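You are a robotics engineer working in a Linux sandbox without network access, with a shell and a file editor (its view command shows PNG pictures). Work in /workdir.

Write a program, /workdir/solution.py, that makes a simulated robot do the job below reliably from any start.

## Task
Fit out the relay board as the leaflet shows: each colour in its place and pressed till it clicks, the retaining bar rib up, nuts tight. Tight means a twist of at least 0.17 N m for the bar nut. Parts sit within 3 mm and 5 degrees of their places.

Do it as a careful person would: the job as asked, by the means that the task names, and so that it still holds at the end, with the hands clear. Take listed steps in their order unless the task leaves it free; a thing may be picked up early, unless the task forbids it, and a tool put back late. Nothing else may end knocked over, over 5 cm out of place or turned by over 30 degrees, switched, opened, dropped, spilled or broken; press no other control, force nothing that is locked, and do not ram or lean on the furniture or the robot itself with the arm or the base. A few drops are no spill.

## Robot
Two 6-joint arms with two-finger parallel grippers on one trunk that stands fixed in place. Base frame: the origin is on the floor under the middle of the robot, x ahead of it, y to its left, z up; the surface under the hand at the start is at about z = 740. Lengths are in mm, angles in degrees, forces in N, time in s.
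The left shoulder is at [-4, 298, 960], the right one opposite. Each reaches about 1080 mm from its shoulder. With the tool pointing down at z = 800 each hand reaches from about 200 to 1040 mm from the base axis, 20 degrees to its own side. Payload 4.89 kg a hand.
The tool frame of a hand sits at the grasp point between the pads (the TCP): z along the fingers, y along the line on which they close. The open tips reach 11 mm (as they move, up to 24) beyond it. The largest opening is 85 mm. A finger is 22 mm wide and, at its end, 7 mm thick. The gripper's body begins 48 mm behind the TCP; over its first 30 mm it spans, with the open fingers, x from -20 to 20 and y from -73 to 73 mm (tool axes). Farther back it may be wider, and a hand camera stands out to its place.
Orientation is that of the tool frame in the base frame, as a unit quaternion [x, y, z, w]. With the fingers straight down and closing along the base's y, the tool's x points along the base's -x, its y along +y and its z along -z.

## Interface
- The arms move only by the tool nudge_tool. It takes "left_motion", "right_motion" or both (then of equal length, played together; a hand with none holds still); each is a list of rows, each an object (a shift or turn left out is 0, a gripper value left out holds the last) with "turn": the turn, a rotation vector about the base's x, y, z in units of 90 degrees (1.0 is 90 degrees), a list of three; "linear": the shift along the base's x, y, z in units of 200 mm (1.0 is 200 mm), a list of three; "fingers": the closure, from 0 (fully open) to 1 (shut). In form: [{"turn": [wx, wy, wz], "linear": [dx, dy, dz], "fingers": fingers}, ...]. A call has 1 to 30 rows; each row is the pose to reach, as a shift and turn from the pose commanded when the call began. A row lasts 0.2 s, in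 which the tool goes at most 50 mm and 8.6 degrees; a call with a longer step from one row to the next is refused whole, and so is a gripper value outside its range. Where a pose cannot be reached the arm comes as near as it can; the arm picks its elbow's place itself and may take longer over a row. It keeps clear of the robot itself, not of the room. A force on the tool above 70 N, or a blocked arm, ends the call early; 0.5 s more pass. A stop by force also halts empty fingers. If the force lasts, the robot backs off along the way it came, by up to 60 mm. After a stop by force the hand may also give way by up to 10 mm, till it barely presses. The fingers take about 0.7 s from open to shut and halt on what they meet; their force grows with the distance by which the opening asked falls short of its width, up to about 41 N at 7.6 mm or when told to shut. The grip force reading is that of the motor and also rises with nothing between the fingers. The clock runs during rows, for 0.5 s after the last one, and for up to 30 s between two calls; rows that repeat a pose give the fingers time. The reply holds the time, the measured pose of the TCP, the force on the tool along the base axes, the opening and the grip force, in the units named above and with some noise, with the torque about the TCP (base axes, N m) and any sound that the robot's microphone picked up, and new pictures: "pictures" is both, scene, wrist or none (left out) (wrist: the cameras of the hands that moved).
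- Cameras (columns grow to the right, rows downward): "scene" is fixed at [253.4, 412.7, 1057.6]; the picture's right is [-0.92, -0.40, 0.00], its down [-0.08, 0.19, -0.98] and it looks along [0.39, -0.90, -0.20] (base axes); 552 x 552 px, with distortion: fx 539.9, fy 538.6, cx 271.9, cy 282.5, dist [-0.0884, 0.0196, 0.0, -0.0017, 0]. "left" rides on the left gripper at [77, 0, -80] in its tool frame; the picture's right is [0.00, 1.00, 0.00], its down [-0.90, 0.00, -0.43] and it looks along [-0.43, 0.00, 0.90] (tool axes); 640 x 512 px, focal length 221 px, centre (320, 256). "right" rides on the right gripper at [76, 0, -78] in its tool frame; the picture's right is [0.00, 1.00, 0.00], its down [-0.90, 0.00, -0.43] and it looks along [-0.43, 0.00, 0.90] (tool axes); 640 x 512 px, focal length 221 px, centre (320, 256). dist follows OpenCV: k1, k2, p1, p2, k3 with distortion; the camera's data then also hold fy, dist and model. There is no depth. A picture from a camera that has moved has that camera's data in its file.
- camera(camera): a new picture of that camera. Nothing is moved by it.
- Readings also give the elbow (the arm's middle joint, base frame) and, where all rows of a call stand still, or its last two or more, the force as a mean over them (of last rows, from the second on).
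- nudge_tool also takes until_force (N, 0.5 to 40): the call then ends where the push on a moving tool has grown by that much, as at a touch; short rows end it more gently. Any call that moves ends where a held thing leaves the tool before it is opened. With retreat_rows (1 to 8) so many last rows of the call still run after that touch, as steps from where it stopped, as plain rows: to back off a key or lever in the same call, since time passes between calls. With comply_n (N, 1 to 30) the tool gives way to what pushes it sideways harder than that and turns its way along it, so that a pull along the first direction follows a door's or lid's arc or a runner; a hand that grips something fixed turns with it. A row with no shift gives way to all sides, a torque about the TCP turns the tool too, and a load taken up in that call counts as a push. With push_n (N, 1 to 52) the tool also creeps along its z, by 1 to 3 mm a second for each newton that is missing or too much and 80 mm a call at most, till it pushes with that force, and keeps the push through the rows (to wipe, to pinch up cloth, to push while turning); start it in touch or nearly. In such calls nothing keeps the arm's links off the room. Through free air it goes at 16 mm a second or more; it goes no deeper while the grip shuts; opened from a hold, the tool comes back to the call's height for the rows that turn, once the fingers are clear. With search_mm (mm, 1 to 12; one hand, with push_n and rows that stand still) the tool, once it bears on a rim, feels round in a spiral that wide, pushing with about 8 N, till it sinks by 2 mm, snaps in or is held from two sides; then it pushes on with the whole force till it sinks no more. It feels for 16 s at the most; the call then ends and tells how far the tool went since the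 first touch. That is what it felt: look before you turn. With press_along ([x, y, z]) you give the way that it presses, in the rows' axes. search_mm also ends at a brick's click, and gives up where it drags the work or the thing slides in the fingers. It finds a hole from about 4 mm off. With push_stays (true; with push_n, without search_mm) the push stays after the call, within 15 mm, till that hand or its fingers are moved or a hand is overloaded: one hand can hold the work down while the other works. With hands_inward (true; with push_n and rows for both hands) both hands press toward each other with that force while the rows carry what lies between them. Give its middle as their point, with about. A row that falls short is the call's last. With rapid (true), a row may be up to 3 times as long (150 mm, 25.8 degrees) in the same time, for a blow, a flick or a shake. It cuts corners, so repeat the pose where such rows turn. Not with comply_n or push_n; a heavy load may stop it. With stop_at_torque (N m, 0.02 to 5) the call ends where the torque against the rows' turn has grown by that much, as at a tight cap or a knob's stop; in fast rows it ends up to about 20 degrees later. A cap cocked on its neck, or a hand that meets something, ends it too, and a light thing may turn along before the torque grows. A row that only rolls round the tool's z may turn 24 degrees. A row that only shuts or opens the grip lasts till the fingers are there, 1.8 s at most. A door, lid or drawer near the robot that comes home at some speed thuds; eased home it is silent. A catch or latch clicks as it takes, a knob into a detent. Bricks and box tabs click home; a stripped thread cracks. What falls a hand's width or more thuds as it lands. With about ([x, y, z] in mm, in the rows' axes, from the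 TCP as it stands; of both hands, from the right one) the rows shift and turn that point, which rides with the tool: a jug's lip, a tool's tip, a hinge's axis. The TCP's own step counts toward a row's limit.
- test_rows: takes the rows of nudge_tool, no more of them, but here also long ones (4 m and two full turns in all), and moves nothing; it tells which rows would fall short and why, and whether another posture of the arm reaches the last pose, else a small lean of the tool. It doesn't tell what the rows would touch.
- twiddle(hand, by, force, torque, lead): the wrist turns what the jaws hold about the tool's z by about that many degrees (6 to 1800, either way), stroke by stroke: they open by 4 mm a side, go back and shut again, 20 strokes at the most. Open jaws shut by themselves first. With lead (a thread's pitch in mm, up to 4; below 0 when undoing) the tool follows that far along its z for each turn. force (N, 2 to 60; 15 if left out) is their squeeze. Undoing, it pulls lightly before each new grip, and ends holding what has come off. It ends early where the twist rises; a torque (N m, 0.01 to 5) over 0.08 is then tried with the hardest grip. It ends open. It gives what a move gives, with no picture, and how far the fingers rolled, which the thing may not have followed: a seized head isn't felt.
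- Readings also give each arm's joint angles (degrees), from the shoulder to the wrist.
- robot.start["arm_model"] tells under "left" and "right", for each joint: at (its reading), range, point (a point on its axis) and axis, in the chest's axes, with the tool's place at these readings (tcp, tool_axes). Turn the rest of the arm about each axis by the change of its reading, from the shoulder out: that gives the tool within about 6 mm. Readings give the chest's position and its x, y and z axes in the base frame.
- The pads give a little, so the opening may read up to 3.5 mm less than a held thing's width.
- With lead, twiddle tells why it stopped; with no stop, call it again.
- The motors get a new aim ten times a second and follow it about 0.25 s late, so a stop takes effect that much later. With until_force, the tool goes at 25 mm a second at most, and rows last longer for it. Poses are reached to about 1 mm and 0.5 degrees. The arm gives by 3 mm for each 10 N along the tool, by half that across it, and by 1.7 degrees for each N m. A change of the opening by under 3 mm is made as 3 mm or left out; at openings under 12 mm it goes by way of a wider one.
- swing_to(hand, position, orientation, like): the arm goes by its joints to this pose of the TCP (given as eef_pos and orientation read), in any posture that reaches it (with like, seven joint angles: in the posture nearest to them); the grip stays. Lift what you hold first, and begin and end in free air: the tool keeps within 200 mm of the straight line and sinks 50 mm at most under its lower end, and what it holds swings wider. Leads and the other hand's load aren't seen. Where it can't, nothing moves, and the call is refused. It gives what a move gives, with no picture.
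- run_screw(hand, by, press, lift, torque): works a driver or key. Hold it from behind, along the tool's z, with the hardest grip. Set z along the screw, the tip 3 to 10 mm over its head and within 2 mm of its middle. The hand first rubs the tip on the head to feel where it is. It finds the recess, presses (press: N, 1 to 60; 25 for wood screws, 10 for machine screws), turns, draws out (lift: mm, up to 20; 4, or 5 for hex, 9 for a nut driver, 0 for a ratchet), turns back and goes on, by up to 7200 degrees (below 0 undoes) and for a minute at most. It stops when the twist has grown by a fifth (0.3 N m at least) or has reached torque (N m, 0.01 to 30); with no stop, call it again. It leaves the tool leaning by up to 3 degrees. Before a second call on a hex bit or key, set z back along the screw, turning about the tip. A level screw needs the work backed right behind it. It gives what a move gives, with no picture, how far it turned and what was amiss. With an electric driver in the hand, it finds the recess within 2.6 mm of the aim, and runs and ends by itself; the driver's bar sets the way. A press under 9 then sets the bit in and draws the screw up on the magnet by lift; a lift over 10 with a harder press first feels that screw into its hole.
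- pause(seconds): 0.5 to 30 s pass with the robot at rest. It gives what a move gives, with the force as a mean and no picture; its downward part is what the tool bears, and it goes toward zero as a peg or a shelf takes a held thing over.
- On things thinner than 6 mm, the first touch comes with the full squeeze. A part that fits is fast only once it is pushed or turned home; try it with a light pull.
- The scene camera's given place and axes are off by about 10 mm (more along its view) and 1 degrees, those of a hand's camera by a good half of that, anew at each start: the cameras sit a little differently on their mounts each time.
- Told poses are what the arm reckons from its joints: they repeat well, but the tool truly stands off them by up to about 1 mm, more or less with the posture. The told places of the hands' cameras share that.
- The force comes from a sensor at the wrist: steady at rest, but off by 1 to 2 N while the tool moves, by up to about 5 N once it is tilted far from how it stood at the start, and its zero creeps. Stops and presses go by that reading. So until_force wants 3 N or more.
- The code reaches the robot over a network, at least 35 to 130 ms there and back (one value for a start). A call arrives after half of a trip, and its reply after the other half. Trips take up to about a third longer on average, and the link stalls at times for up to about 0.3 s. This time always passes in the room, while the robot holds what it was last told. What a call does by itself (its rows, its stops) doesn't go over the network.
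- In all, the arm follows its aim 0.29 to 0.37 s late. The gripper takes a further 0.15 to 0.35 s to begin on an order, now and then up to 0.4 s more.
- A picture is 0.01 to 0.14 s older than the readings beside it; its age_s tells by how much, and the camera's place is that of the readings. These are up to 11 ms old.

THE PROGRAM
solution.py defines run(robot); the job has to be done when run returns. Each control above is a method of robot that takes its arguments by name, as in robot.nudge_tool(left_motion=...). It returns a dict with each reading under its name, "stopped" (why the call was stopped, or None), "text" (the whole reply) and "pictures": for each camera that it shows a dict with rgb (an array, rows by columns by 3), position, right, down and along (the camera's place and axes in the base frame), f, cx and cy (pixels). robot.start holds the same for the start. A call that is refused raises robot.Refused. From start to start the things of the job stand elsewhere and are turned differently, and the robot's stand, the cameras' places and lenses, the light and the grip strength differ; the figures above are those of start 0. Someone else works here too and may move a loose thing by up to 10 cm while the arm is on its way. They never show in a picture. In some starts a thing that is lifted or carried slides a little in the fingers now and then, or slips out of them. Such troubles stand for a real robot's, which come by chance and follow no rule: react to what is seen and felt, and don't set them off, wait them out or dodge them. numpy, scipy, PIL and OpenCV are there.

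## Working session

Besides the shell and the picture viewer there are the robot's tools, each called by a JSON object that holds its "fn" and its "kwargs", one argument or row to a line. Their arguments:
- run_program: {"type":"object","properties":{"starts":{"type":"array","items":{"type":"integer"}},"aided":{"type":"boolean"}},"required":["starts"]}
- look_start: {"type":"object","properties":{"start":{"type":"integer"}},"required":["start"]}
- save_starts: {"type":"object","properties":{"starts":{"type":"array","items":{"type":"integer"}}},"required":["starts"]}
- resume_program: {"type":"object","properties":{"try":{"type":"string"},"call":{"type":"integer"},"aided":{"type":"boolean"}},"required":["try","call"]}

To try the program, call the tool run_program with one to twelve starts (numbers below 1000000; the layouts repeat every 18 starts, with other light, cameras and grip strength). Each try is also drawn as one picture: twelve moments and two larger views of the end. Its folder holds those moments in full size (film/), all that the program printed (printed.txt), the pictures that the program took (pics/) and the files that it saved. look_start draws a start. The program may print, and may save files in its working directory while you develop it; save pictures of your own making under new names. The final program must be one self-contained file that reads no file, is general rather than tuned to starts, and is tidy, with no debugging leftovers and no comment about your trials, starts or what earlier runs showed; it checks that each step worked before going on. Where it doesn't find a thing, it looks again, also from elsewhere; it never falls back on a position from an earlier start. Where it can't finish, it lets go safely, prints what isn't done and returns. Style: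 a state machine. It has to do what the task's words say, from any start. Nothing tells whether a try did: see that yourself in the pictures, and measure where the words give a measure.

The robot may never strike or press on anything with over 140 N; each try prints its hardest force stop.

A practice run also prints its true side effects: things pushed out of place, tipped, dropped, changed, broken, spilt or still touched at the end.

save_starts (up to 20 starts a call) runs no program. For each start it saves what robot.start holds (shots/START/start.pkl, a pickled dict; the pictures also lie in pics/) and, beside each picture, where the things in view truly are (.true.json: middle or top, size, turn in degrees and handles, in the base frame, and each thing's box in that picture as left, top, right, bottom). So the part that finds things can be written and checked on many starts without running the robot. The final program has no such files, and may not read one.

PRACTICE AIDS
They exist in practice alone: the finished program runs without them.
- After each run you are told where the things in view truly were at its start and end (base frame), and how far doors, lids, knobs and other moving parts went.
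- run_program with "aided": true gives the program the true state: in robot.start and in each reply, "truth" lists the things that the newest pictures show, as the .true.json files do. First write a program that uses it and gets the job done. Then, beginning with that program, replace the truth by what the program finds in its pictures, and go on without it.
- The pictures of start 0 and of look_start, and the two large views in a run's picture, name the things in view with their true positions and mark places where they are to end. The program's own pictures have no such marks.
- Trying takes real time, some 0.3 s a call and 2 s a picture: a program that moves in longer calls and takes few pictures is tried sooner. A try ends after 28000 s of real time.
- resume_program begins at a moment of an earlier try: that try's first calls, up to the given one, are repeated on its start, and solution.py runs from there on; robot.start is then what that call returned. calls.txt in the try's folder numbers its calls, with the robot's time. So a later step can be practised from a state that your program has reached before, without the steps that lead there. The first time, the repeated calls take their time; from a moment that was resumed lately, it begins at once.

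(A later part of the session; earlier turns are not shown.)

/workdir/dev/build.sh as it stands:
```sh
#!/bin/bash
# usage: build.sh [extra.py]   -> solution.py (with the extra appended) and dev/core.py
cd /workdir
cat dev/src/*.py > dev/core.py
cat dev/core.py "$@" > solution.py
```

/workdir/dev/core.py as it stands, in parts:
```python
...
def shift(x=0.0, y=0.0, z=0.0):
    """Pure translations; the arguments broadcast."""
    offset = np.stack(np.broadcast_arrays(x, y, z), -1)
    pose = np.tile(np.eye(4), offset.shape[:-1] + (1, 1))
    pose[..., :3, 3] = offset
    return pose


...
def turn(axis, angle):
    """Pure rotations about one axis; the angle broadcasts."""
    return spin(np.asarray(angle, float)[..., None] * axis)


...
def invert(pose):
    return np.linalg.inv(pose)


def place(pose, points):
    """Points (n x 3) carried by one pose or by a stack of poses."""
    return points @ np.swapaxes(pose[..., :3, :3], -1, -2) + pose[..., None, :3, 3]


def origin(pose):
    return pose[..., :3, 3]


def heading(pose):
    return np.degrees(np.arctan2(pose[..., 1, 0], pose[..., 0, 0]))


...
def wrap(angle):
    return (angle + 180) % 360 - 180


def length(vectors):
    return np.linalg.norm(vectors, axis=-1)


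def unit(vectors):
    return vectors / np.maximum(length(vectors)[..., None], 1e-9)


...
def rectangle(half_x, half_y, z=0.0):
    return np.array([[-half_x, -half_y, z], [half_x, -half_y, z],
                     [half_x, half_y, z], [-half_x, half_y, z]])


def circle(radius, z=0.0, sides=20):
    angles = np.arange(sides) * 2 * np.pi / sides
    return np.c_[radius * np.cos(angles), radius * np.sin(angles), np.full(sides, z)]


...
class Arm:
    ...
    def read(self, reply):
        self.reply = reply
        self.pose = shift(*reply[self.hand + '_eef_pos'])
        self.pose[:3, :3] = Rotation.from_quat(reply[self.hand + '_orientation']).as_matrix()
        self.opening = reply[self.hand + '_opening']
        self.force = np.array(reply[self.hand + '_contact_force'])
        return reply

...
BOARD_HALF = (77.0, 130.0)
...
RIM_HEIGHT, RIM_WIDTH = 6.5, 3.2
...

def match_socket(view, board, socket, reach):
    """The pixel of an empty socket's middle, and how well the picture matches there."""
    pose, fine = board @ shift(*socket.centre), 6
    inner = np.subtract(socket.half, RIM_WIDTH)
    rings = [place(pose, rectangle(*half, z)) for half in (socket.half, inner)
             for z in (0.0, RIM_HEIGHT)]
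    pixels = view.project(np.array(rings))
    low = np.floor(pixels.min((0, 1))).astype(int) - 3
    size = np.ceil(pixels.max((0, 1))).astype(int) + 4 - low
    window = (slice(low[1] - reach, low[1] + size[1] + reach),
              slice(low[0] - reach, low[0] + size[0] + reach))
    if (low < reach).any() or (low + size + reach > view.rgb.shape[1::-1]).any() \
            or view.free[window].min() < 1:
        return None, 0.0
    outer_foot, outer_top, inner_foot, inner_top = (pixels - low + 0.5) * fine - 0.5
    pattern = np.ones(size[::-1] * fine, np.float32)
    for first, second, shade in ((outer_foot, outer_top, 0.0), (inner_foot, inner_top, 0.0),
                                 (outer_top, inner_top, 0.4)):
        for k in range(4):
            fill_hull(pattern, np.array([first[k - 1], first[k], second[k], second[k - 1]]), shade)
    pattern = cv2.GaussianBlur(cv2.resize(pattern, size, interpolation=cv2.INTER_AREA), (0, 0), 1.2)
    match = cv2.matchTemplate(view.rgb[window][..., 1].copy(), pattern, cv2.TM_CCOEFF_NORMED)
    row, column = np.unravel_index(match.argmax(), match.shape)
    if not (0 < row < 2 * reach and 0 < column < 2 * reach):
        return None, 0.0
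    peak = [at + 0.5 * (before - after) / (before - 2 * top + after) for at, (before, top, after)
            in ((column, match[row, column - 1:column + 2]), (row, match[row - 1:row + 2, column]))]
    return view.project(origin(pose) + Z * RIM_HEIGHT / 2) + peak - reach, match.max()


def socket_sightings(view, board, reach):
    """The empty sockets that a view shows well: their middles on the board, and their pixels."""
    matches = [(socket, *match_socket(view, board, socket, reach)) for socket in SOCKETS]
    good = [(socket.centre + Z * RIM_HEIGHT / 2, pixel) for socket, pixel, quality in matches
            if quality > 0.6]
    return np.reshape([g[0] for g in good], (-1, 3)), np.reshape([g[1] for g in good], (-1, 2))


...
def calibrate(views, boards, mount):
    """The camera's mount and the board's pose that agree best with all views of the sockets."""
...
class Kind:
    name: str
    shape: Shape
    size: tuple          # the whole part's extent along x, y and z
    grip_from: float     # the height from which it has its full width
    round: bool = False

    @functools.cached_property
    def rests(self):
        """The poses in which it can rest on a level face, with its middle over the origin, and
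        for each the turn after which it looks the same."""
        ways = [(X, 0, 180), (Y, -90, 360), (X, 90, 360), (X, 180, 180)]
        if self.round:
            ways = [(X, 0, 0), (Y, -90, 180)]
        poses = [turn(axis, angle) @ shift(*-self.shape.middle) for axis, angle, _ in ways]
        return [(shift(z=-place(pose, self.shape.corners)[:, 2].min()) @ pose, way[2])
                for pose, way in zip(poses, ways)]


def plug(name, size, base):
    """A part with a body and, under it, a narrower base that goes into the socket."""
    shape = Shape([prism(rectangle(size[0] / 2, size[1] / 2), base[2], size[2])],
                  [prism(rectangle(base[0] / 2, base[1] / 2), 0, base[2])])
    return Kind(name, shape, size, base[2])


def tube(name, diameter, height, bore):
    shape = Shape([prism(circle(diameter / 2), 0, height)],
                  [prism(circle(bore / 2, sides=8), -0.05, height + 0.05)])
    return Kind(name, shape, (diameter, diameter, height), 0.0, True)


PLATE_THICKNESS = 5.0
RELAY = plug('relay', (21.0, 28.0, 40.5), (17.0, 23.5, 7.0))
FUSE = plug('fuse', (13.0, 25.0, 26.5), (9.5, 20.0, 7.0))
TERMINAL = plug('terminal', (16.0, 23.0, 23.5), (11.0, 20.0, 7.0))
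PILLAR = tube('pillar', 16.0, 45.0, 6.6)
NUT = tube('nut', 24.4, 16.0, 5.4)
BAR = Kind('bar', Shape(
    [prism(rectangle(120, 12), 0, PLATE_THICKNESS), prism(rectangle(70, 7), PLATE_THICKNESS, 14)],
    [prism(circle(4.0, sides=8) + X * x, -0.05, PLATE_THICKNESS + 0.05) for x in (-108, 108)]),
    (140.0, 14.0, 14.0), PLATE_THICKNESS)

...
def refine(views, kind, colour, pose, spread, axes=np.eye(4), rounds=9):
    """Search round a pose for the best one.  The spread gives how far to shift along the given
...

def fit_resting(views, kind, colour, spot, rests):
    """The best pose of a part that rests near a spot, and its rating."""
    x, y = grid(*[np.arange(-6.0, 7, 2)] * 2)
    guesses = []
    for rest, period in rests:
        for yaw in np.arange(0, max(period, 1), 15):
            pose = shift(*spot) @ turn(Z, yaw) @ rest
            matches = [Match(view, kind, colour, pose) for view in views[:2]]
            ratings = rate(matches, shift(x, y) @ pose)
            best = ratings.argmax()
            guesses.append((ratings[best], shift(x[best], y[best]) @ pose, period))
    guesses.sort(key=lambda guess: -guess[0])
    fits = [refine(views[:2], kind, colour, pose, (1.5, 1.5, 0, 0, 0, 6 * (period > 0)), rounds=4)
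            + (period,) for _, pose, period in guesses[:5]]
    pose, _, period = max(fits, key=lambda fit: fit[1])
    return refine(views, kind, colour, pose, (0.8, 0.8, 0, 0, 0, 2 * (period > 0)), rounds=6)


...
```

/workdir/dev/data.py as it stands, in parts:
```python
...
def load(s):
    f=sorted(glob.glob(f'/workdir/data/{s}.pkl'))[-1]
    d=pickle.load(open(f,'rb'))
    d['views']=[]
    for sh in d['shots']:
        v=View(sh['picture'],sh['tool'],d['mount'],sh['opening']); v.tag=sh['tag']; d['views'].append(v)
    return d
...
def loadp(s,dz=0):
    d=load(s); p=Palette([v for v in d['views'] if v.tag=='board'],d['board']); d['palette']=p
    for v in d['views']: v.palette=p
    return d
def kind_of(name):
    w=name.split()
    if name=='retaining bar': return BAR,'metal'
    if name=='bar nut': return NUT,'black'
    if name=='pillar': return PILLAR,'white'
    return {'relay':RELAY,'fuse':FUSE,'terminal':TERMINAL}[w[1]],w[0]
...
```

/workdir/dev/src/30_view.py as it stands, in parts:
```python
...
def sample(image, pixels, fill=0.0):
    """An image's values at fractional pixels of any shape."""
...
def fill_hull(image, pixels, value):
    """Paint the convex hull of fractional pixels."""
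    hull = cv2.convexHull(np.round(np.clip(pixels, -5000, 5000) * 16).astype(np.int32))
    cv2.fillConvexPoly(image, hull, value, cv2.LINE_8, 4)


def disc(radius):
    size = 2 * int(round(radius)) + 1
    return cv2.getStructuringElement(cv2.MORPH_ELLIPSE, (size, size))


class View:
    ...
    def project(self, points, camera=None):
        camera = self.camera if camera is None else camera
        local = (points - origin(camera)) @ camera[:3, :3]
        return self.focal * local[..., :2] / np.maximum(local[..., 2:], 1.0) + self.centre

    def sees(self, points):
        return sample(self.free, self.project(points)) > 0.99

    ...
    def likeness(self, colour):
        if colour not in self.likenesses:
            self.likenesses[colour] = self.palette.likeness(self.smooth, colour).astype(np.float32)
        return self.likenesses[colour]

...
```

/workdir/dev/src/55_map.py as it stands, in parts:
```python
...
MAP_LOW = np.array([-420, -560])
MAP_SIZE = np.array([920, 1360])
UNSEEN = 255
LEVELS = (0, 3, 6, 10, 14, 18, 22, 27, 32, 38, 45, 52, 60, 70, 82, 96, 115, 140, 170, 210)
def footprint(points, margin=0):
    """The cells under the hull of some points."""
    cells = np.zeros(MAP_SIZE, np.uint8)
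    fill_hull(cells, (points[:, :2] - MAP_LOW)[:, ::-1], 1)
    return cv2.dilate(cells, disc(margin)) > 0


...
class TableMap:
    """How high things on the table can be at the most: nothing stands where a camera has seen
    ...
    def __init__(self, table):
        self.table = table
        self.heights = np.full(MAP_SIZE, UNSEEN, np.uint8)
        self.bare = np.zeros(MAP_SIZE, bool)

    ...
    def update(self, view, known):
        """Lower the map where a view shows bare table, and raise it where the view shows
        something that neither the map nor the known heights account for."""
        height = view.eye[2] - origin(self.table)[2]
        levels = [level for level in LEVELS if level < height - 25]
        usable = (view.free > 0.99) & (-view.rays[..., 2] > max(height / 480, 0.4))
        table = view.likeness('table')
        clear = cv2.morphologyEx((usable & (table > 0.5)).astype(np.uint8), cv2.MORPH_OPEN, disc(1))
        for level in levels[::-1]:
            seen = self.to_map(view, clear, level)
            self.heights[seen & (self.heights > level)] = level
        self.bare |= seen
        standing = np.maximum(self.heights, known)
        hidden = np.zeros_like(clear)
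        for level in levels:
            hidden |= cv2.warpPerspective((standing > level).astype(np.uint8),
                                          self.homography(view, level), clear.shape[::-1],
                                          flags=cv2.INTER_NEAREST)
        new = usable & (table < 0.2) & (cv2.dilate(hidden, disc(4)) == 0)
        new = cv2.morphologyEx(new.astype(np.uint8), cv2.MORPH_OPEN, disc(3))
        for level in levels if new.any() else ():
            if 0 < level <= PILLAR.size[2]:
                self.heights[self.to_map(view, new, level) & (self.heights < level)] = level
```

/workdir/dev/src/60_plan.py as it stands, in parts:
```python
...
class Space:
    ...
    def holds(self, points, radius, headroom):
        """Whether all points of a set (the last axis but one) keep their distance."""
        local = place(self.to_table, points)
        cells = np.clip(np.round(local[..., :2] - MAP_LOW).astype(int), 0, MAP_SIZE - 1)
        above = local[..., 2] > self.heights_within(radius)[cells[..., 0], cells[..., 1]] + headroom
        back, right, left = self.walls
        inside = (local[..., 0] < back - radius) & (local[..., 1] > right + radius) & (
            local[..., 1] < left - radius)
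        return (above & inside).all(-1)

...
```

View /tmp/m.png

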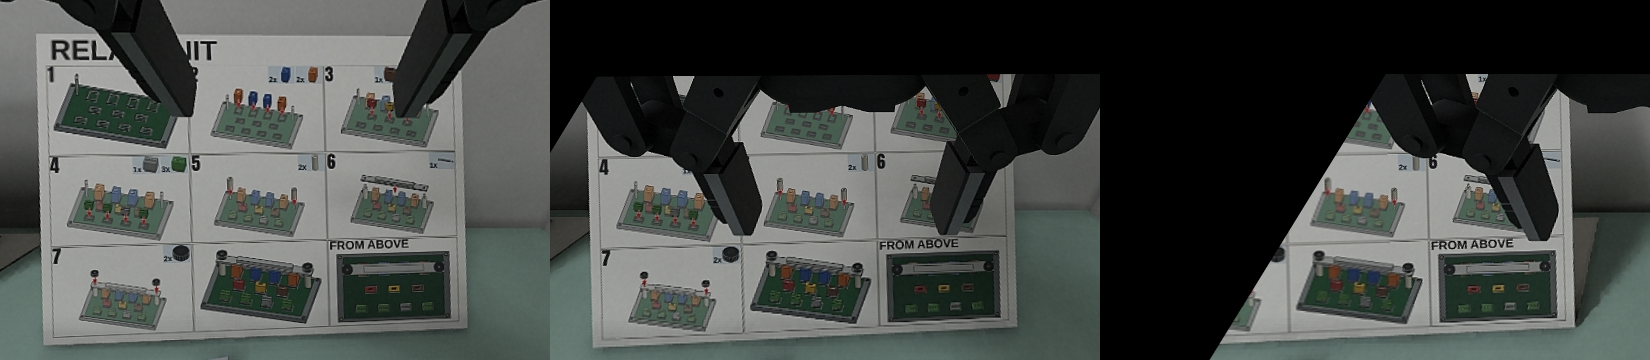

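```bash
cd /workdir; python3 - <<'E'
p='/workdir/dev/src/55_map.py'; s=open(p).read()
s=s.replace("UNSEEN = 255","UNSEEN = 270\nLEAFLET_SLOPE = 1.8")
s=s.replace("np.full(MAP_SIZE, UNSEEN, np.uint8)","np.full(MAP_SIZE, UNSEEN, np.int16)")
s=s.replace('''        clear = cv2.morphologyEx((usable & (table > 0.5)).astype(np.uint8), cv2.MORPH_OPEN, disc(1))
''','''        clear = cv2.medianBlur((usable & (table > 0.85)).astype(np.uint8), 3)
        patches = ndimage.label(cv2.morphologyEx(clear, cv2.MORPH_OPEN, disc(1)))[0]
        clear = ((patches > 0) & (np.bincount(patches.ravel())[patches] > 1500)).astype(np.uint8)
''')
s+='''
    def find_bounds(self):
        """Work out the table's front edge, the walls beside it and the foot of the leaflets."""
        x, y = (np.arange(size) + low for size, low in zip(MAP_SIZE, MAP_LOW))
        self.front = x[self.bare.sum(1) > 100][0]
        rows = self.bare[(x > self.front) & (x < 150)]
        right, left = y[rows.argmax(1)], y[::-1][rows[:, ::-1].argmax(1)]
        self.walls = tuple(
            np.median(edge) + 12 * side if np.percentile(abs(edge - np.median(edge)), 70) < 3
            else 5000.0 * side for edge, side in ((right, -1), (left, 1)))
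        covered = ~ndimage.maximum_filter1d(self.bare, 61, axis=0, origin=-30) & (x > 120)[:, None]
        foot = ndimage.median_filter(x[covered.argmax(0)], 101)
        self.ceiling = np.where(x[:, None] > foot, 8 + LEAFLET_SLOPE * (x[:, None] - foot), UNSEEN)
        inside = (y > np.median(right)) & (y < np.median(left))
        self.open_top = (x[:, None] > self.front) & (x[:, None] < foot) & inside
        beside = (y < self.walls[0] + 16) | (y > self.walls[1] - 16)
        self.ceiling[(x[:, None] < self.front + 3) | beside] = 0
        self.ceiling = np.minimum(self.ceiling, UNSEEN).astype(np.int16)


def evidence(views, table, colour, levels, cell):
    """A coarse map of how much the views agree on a colour at any of some levels."""
    x, y = np.meshgrid(*[np.arange(0, size, cell) + low for size, low in zip(MAP_SIZE, MAP_LOW)],
                       indexing='ij')
    layers = []
    for level in levels:
        points = place(table, np.stack([x, y, 0 * x + level], -1))
        total, seen = 0.0, (520.0 / 200) ** -4
        for view in views:
            pixels = view.project(points)
            weight = sample(view.free, pixels) * (length(points - view.eye) / 200) ** -4
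            total, seen = total + weight * sample(view.likeness(colour), pixels), seen + weight
        layers.append(total / seen)
    return np.max(layers, 0).astype(np.float32)


def views_of(views, point, count, radius=22.0):
    """The views that show a place best, and from different sides."""
    ring = point + circle(radius, sides=6)
    ranks = {view: length(view.eye - point) + 0.5 * length((view.eye - point)[:2])
             + 300 * (1 - view.sees(ring).mean()) for view in views if view.sees(point[None])[0]}
    chosen = []
    while ranks and len(chosen) < count:
        chosen.append(min(ranks, key=ranks.get))
        del ranks[chosen[-1]]
        for view in ranks:
            ranks[view] += 100 * (unit(view.eye - point) @ unit(chosen[-1].eye - point) > 0.97)
    return chosen


def find_parts(views, table, kind, colour, where, tries, level=0.0):
    """Poses and ratings of what looks most like a part, in those cells of the map."""
    cell = 3
    top = place(kind.rests[0 if kind.round else 1][0], kind.shape.corners)[:, 2].max()
    found = cv2.GaussianBlur(evidence(views, table, colour, level + np.array([11, top - 2]), cell),
                             (0, 0), 4 / cell) * where[::cell, ::cell]
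    fits = []
    while found.max() > 0.3 and len(fits) < tries:
        peak = np.unravel_index(found.argmax(), found.shape)
        near = length(np.moveaxis(np.indices(found.shape), 0, -1) - peak) * cell
        blob = (near < kind.shape.radius) & (found > 0.7 * found.max())
        spot = place(table, np.r_[np.argwhere(blob).mean(0) * cell + MAP_LOW, level][None])[0]
        found[near < kind.shape.radius + 4] = 0
        best = views_of(views, spot + Z * top / 2, 3)
        if best:
            fits.append(fit_resting(best, kind, colour, spot, kind.rests))
    return sorted(fits, key=lambda fit: -fit[1])


def find_bar(views, table, where):
    """The bar's pose and its rating.  It may rest at a slant, or rolled onto an edge."""
    cell, half = 3, 45
    found = evidence(views, table, 'metal', (10, 22), cell)
    best, best_angle = np.zeros(found.shape), np.zeros(found.shape)
    for angle in np.arange(0.0, 180, 2):
        pattern = np.zeros((2 * half + 1,) * 2, np.float32)
        for outline, value in ((rectangle(130, 26), -0.4), (rectangle(118, 12), 1.0)):
            fill_hull(pattern, place(turn(Z, angle), outline)[:, 1::-1] / cell + half, value)
        match = cv2.filter2D(found, -1, pattern / (pattern > 0).sum()) * where[::cell, ::cell]
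        best_angle[match > best] = angle
        best = np.maximum(best, match)
    fits = []
    for _ in range(3):
        peak = np.unravel_index(best.argmax(), best.shape)
        if best[peak] < 0.2 or fits and fits[0][1] > GOOD_BAR:
            break
        pose = table @ shift(*np.multiply(peak, cell) + MAP_LOW, 9) @ turn(Z, best_angle[peak])
        fits.append(fit_bar(views_of(views, origin(pose), 5, 110), pose))
        best[length(np.moveaxis(np.indices(best.shape), 0, -1) - peak) * cell < 40] = 0
    return max(fits, key=lambda fit: fit[1], default=(None, 0.0))


def fit_bar(views, pose):
    fits = [refine(views, BAR, 'metal', pose @ shift(z=7) @ turn(X, roll) @ shift(z=-7),
                   (5, 3, 5, 8, 2.5, 1.2), pose, 9) for roll in (0, 35, -35)]
    pose = max(fits, key=lambda fit: fit[1])[0]
    return refine(views, BAR, 'metal', pose, (1.5, 1, 1.5, 5, 0.7, 0.4), pose, 12)
'''
s=s.replace("LEAFLET_SLOPE = 1.8","LEAFLET_SLOPE = 1.8\nGOOD_BAR = 0.8")
open(p,'w').write(s)
p='/workdir/dev/src/60_plan.py'; s=open(p).read()
s=s.replace('''        back, right, left = self.walls
        inside = (local[..., 0] < back - radius) & (local[..., 1] > right + radius) & (
            local[..., 1] < left - radius)
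''','''        inside = (local[..., 1] > self.walls[0] + radius) & (local[..., 1] < self.walls[1] - radius)
''')
open(p,'w').write(s)
E
dev/build.sh; cat > /tmp/det.py <<'E'
from data import *
import sys,collections
for s in map(int,sys.argv[1:]):
    d=loadp(s); T=d['board']@shift(z=-12); m=TableMap(T)
    known=np.zeros(MAP_SIZE,np.int16); B=footprint(rectangle(*BOARD_HALF)); known[B]=21
    vs=[v for v in d['views'] if v.tag in('board','survey')]
    t0=time.time()
    for v in vs: m.update(v,known)
    m.find_bounds()
    bar,q=find_bar(vs,T,m.open_top)
    tb=[t for t in d['truth'] if 'retaining' in t['name']][0]
    mid=place(bar,BAR.shape.middle[None])[0]
    print('==',s,'walls',m.front,m.walls,'bar',round(q,2),mid-tb['centre'],round((heading(bar)-tb['yaw']+90)%180-90,1),round(math.degrees(math.acos(bar[2,2])),1),tb['tilt'],round(time.time()-t0))
    where=m.open_top&~footprint(rectangle(*BOARD_HALF),3)&~footprint(place(invert(T)@bar,BAR.shape.corners),2)
    cnt=collections.Counter(t['name'] for t in d['truth'] if t is not tb)
    out=[];res={}
    for name,n in cnt.items():
        kind,col=kind_of(name)
        fits=find_parts(vs,T,kind,col,where,n+3); res[name]=fits
        txt=[]
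        for pose,q in fits:
            mid=place(pose,kind.shape.middle[None])[0]
            t=min([t for t in d['truth'] if t['name']==name],key=lambda t:length(mid-t['centre'])); e=length((mid-t['centre'])[:2])
            dy=0 if kind.round else wrap(math.degrees(math.atan2(-pose[1,2],-pose[0,2]))-t['yaw']-(0 if kind is RELAY else 90))
            txt.append(f'{q:.2f}'+('' if e<1.6 and abs(dy)<4 and abs(pose[2,2])==kind.round or e<1.6 and abs(dy)<4 and abs(abs(pose[2,2])-kind.round)<.01 else 'x' if e>15 else f'!({e:.1f},{dy:.0f})'))
        out.append(col[:3]+' '+' '.join(txt))
    print('  ','; '.join(sorted(out)),round(time.time()-t0),flush=True)
    pickle.dump(dict(map=m,bar=bar,res=res),open(f'/tmp/det{s}.pkl','wb'))
E
export OMP_NUM_THREADS=1 OPENBLAS_NUM_THREADS=1; (dev/py /tmp/det.py 0 1 2 3 4 5 6 7 8 > /tmp/o1 2>&1 &  dev/py /tmp/det.py 9 10 11 12 13 14 15 16 17 > /tmp/o2 2>&1; wait); cat /tmp/o1 /tmp/o2
```

```text
== 0 walls -235 (np.float64(-434.0), 5000.0) bar 1.22 [-1.29  0.18 -1.89] 0.0 0.7 0 7
   bla 1.06!(1.7,0) 0.99!(2.5,0) 0.56x 0.48x 0.46x; blu 1.29 1.22!(2.1,-0) 0.96x 0.95x 0.92x; bro 1.21; gre 1.04 0.77x 0.55x 0.40x; gre 1.12!(2.3,1) 1.09 1.04 0.75!(2.5,49); ora 1.30 1.29 0.83!(8.4,-88); red 1.26 0.92x; whi 0.56x 0.55x 0.50x 0.43x 0.37x; yel 1.32!(2.3,-0) 0.74x 0.73x 24
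== 1 walls -235 (np.float64(-435.0), 5000.0) bar 1.05 [-0.7   0.59 -0.29] -0.0 6.7 7 7
   bla 1.05 0.95 0.52x 0.46x 0.42x; blu 1.29 1.27 1.03x 0.97x 0.96x; bro 1.20; gre 1.11 0.80x 0.55x 0.47x; gre 1.15 1.09 1.09 1.05!(1.2,4) 0.86!(3.6,-169); ora 1.30 1.29!(1.7,0); red 1.31 0.92x; whi 0.64x 0.60x 0.47x 0.46x 0.40x; yel 1.27 0.78x 0.61x 24
== 2 walls -235 (np.float64(-435.0), 5000.0) bar 1.25 [-0.88  0.32 -0.63] 0.1 0.8 0 7
   bla 1.10 1.05 0.60x 0.50x 0.47x; blu 1.33 1.33 1.04x 0.98x 0.96x; bro 1.26; gre 1.11 0.64x 0.32x 0.27x; gre 1.21 1.21 1.20 1.12; ora 1.32 1.29; red 1.37 0.97x; whi 0.64x 0.55x 0.53x 0.46x 0.39x; yel 1.31 0.80x 0.77x 0.70x 24
== 3 walls -236 (np.float64(-435.0), 5000.0) bar 1.07 [-0.14  0.   -1.37] 0.1 1.9 0 7
   bla 1.07 1.00 0.45x 0.33x 0.33x; blu 1.28 1.27 1.02x 0.88x 0.88x; bro 1.21; gre 1.13 0.61x 0.49x 0.44x; gre 1.16 1.12 0.98 0.32x; ora 1.28 1.25 0.68!(8.8,141); red 1.32 0.92x; whi 0.62x 0.59x 0.51x 0.51x 0.47x; yel 1.30 0.76x 0.70x 0.60x 26
== 4 walls -235 (np.float64(-435.0), 5000.0) bar 1.23 [-0.56 -0.43 -2.1 ] 0.1 1.7 0 11
   bla 1.14 1.13 0.50x 0.44x 0.33x; blu 1.33 1.31 1.04x 0.90x 0.88x; bro 1.28; gre 0.97 0.52x 0.47x 0.42x; gre 1.15 1.12 1.11 0.80!(3.1,-106) 0.79!(0.7,41); ora 1.29 1.28 0.39x; red 1.30 0.93x; whi 0.68x 0.52x 0.48x 0.45x 0.42x; yel 1.34 0.77x 0.76x 0.71x 34
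== 5 walls -236 (np.float64(-435.0), 5000.0) bar 1.17 [-0.16  0.44 -2.16] 0.1 4.4 5 10
   bla 1.08 1.08 0.63x 0.48x 0.42x; blu 1.23 1.22 1.19!(1.6,4) 0.93x 0.89x; bro 1.08 0.70x; gre 0.94 0.81x 0.47x 0.29x; gre 1.00 1.00 0.96 0.71!(3.6,29); ora 1.26 1.23; red 1.31 0.87x; whi 0.73x 0.66x 0.58x 0.49x 0.47x; yel 1.20 0.79x 0.66x 46
== 6 walls -235 (np.float64(-435.0), 5000.0) bar 1.09 [-0.75 -0.58 -1.51] -0.4 46.7 44 13
   bla 1.08 1.07!(1.8,0) 0.65x 0.52x 0.37x; blu 1.34 1.32 0.98x 0.97x 0.80x; bro 1.23; gre 1.18 1.15 1.15; gre 1.19 0.61x 0.52x 0.48x; ora 1.33 1.29 0.85!(3.8,73); red 1.35 0.92x; whi 0.63x 0.51!(13.2,0) 0.49x 0.43x 0.41x; yel 1.27 0.73x 0.57x 46
== 7 walls -235 (np.float64(-435.0), 5000.0) bar 1.19 [-0.86  0.25 -1.54] -0.5 4.1 4 12
   bla 1.14 1.07 0.51x 0.46x 0.40x; blu 1.33 1.30 0.94x 0.94x 0.92x; bro 1.29; gre 1.07 0.74x 0.49x 0.42x; gre 1.16 1.12 1.12 1.12 0.85!(3.5,3); ora 1.26 1.26 0.84!(1.2,70); red 1.31 0.87x; whi 0.72x 0.68x 0.47x 0.46x 0.45x; yel 1.28 0.76x 0.67x 46
== 8 walls -235 (np.float64(-434.0), 5000.0) bar 1.2 [-0.25  0.68 -0.55] 0.3 1.1 0 11
   bla 1.08 0.97 0.63x 0.52x 0.37x; blu 1.33 1.31 1.04x 0.92x 0.87x; bro 1.19; gre 1.10 0.70x 0.57x 0.54x; gre 1.20 1.17 1.16 1.15 0.80!(3.2,44); ora 1.27!(0.6,-25) 1.24 1.24 0.61!(11.3,-87); red 1.35 0.92x; whi 0.63x 0.50x 0.42x 0.41x 0.38x; yel 1.28 0.78x 0.72x 42
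== 9 walls -235 (np.float64(-435.0), 5000.0) bar 1.01 [-0.53 -0.27 -3.77] 0.3 49.9 39 7
   bla 1.09 1.09 0.61x 0.51x 0.34x; blu 1.30 1.29 0.94x 0.94x 0.90x; bro 1.22 0.77x; gre 1.05 0.71x 0.64x 0.50x; gre 1.13 1.10 1.09 1.04 0.78!(3.2,-49); ora 1.30 1.26!(2.2,1) 1.26!(2.2,1) 0.82!(12.4,176); red 1.32 0.91x; whi 0.69x 0.66x 0.61x 0.50x 0.46x; yel 1.26 0.74x 0.71x 0.68x 26
== 10 walls -236 (np.float64(-435.0), 5000.0) bar 1.16 [-0.29  0.45 -2.53] -0.1 0.7 0 7
   bla 1.05 0.96 0.64x 0.54x 0.42x; blu 1.26 1.26 0.98x 0.98x 0.89x; bro 1.20 0.82x; gre 0.94 0.70x 0.57x 0.47x; gre 1.09 1.09 1.04!(0.7,-5) 1.04 0.87!(1.1,-20); ora 1.25 1.23 1.11!(1.1,13); red 1.33 0.90x; whi 0.73x 0.56x 0.54x 0.52x 0.48x; yel 1.27 0.74x 0.72x 0.62x 27
== 11 walls -235 (np.float64(-434.0), 5000.0) bar 1.15 [ 0.08 -0.08 -0.39] -0.3 15.8 17 7
   bla 1.16 1.11 0.52x 0.44x 0.32x; blu 1.34 1.31 0.94x 0.91x 0.85x; bro 1.25 0.72x; gre 1.06 0.77x 0.52x 0.51x; gre 1.12 1.08 1.04 0.72!(4.1,0) 0.63!(3.7,-5); ora 1.30 1.27 0.83!(11.5,169); red 1.34 0.92x; whi 0.67x 0.58x 0.50x 0.49x 0.44x; yel 1.26 0.76x 25
== 12 walls -235 (np.float64(-435.0), 5000.0) bar 1.26 [-1.14 -0.53 -1.84] -0.1 2.9 0 7
   bla 1.15 1.01 0.56x 0.42x 0.34x; blu 1.30 1.29 0.97x 0.95x 0.92x; bro 1.20; gre 1.04 0.78x 0.52x 0.31x; gre 1.19 1.16 1.15 0.79!(8.2,170); ora 1.33 1.27 0.27x; red 1.36 0.93x; whi 0.68x 0.66x 0.58x 0.50x 0.38x; yel 1.27 0.75x 0.73x 0.64x 30
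== 13 walls -235 (np.float64(-435.0), 5000.0) bar 1.27 [-0.68  0.34 -1.27] 0.1 2.8 0 11
   bla 1.16 1.06 0.64x 0.53x 0.42x; blu 1.34 1.32 1.05x 0.94x 0.91x; bro 1.29; gre 1.03 0.75x 0.53x 0.44x; gre 1.17 1.17 1.15 1.12 0.63!(2.5,-21); ora 1.32 1.30 0.88!(3.2,140) 0.83!(7.0,110); red 1.33 0.92x; whi 0.73x 0.68x 0.62x 0.56x 0.50x; yel 1.33 0.78x 38
== 14 walls -235 (np.float64(-435.0), 5000.0) bar 1.22 [-0.54  0.52 -1.69] 0.3 1.5 0 13
   bla 1.09 1.07 0.56x 0.44x 0.36x; blu 1.29 1.26 1.03x 0.94x 0.91x; bro 1.26 0.57x; gre 1.08 0.53x 0.41x 0.28x; gre 1.16 1.13 1.11 1.10; ora 1.30 1.30 0.32x; red 1.34 0.94x; whi 0.68x 0.61x 0.51x 0.46x 0.40x; yel 1.28 0.78x 0.67x 0.61x 50
== 15 walls -235 (np.float64(-436.0), 5000.0) bar 1.12 [ 0.29 -0.01 -0.42] -0.4 0.1 0 14
   bla 1.00 0.93 0.43x 0.43x 0.36x; blu 1.32 1.31 0.96x 0.91x 0.88x; bro 1.22 0.72x; gre 1.08 0.68x 0.59x 0.51x; gre 1.21 1.16 1.00 0.76!(4.2,1) 0.67!(6.0,146); ora 1.27 1.20 1.13!(6.8,-180); red 1.32 1.00x; whi 0.63x 0.50x 0.49x 0.38x 0.38x; yel 1.30 0.77x 0.75x 51
== 16 walls -235 (np.float64(-434.0), 5000.0) bar 1.21 [ 0.05 -0.05 -1.4 ] 0.4 1.3 0 12
   bla 1.14 1.10 0.68x 0.56x 0.45x; blu 1.30 1.26 0.97x 0.96x 0.74x; bro 1.25; gre 1.06 0.79x 0.53x 0.51x; gre 1.16 1.15 1.15 1.15 0.73!(4.6,84); ora 1.28!(2.0,-1) 1.25 0.94!(2.6,-46); red 1.31 0.91x; whi 0.61x 0.59x 0.48x 0.45x 0.44x; yel 1.27 0.75x 0.61x 41
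== 17 walls -235 (np.float64(-435.0), 5000.0) bar 1.13 [-0.78  0.65  0.86] -0.2 6.4 5 10
   bla 1.12 1.08 0.55x 0.54x 0.44x; blu 1.34 1.29 1.05x 0.98x 0.97x; bro 1.23; gre 1.03 0.79x 0.61x 0.54x; gre 1.17!(2.0,-0) 1.16 1.12 0.84!(3.2,5) 0.75!(4.0,-64); ora 1.31 1.31; red 1.34 0.93x; whi 0.62x 0.53x 0.52x 0.46x 0.42x; yel 1.33!(1.7,1) 0.85x 0.77x 38
```

```bash
cd /workdir; git add -A dev >/dev/null 2>&1; python3 - <<'E'
p='/workdir/dev/src/55_map.py'; s=open(p).read()
a=s.index("    found = cv2.GaussianBlur(evidence("); b=s.index("def find_bar")
s=s[:a]+'''    found = evidence(views, table, colour, level + np.array([11, top - 2]), cell)
    found = (cv2.GaussianBlur(found, (0, 0), 4 / cell)
             - cv2.morphologyEx(found, cv2.MORPH_OPEN, np.ones((1, 66 // cell))))
    found *= where[::cell, ::cell]
    cells = np.moveaxis(np.indices(found.shape), 0, -1) * cell + MAP_LOW
    fits = []
    for _ in range(count + 3):
        if found.max() < 0.25:
            break
        near = length(cells - cells.reshape(-1, 2)[found.argmax()]) < kind.shape.radius
        spot = place(table, np.r_[cells[near & (found > 0.7 * found.max())].mean(0), level][None])[0]
        found[near] = 0
        best = views_of(views, spot + Z * top / 2, 3)
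        pose, rating = fit_resting(best, kind, colour, spot) if best else (None, 0.0)
        if rating > kind.rating:
            fits.append((pose, rating))
            found[footprint(place(invert(table) @ pose, kind.shape.corners), 8)[::cell, ::cell]] = 0
    return [pose for pose, _ in sorted(fits, key=lambda fit: -fit[1])[:count]]


'''+s[b:]
s=s.replace("where, tries, level=0.0):\n    \"\"\"Poses and ratings of what looks most like a part, in those cells of the map.\"\"\"","where, count, level=0.0):\n    \"\"\"The poses of up to so many parts of a kind that rest on a level, in those cells of the map.\"\"\"")
s=s.replace("\nGOOD_BAR = 0.8","").replace("GOOD_BAR","BAR.rating")
open(p,'w').write(s)
p='/workdir/dev/src/52_fit.py'; s=open(p).read()
s=s.replace("spot, rests):","spot):").replace("in rests:","in kind.rests:")
open(p,'w').write(s)
p='/workdir/dev/src/50_parts.py'; s=open(p).read()
s=s.replace('''    size: tuple          # the whole part's extent along x, y and z
    grip_from: float     # the height from which it has its full width
''','''    size: tuple          # width along x and y of what the fingers hold, and the height of its top
    grip_from: float     # the height at which that begins
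    tips: float          # the height of the fingertips on it while it is fitted
    rating: float        # what a true sighting of it is rated at the least
''')
s=s.replace("def plug(name, size, base):","def plug(name, size, base, tips, rating):").replace("Kind(name, shape, size, base[2])","Kind(name, shape, size, base[2], tips, rating)")
s=s.replace("def tube(name, diameter, height, bore):","def tube(name, diameter, height, bore, tips, rating):").replace("0.0, True)","0.0, tips, rating, True)")
s=s.replace("23.5, 7.0))","23.5, 7.0), 19.0, 1.08)").replace("(9.5, 20.0, 7.0))","(9.5, 20.0, 7.0), 12.0, 1.0)").replace("(11.0, 20.0, 7.0))","(11.0, 20.0, 7.0), 11.0, 0.85)")
s=s.replace("45.0, 6.6)","45.0, 6.6, 24.0, 0.85)").replace("16.0, 5.4)","16.0, 5.4, 3.0, 0.8)").replace("14.0), PLATE_THICKNESS)","14.0), PLATE_THICKNESS, 6.5, 0.85)")
open(p,'w').write(s)
E
dev/build.sh; cat > /tmp/a.py <<'E'
import core,re
from data import *
src=open('dev/core.py').read()
a=src.index('def match_socket'); b=src.index('def socket_sightings')
for foot,top,sh in ((0,6.5,0.4),(-3,6.5,0.4),(-5,6.5,0.4),(-4,6.5,0.15),(0,6.5,0.15)):
    exec(src[a:b].replace('(0.0, RIM_HEIGHT)',f'({foot},{top})').replace('inner_top, 0.4',f'inner_top, {sh}'),core.__dict__)
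    out=[]
    for s in (0,3,5,7,10,13,15,17):
        d=load(s); vs=[v for v in d['views'] if v.tag in('board','survey')]
        vs=[v for v in vs if len(socket_sightings(v,d['board'],3)[0])>=2]
        m,bd,e=calibrate(vs,[d['board']]*len(vs),d['mount']); out.append(np.r_[origin(bd)-np.round(origin(bd)/10)*10*[1,1,0],e,sum(len(socket_sightings(v,bd,3)[0]) for v in vs)])
    out=np.array(out); print(foot,top,sh,out.mean(0),out.std(0),out[:,2],flush=True)
E
dev/py /tmp/a.py
```

```text
0 6.5 0.4 [  0.16  -0.37 751.85   0.27 121.12] [0.48 0.41 0.9  0.05 7.85] [751.94 751.93 750.35 751.27 751.41 752.59 751.73 753.61]
-3 6.5 0.4 [  0.21  -0.42 753.46   0.28 120.88] [0.49 0.41 0.83 0.04 8.15] [753.58 753.55 752.08 752.84 753.1  754.26 753.28 755.02]
-5 6.5 0.4 [  0.27  -0.47 754.51   0.29 118.75] [0.49 0.42 0.84 0.03 8.93] [754.61 754.69 753.25 753.8  754.09 755.37 754.21 756.09]
-4 6.5 0.15 [  0.28  -0.53 753.4    0.31 121.12] [0.46 0.42 0.83 0.04 9.02] [753.42 753.53 752.01 752.9  752.99 754.22 753.17 754.94]
0 6.5 0.15 [  0.19  -0.44 751.36   0.3  121.  ] [0.47 0.41 0.86 0.06 8.12] [751.41 751.44 749.95 750.79 750.82 752.13 751.38 752.99]
```

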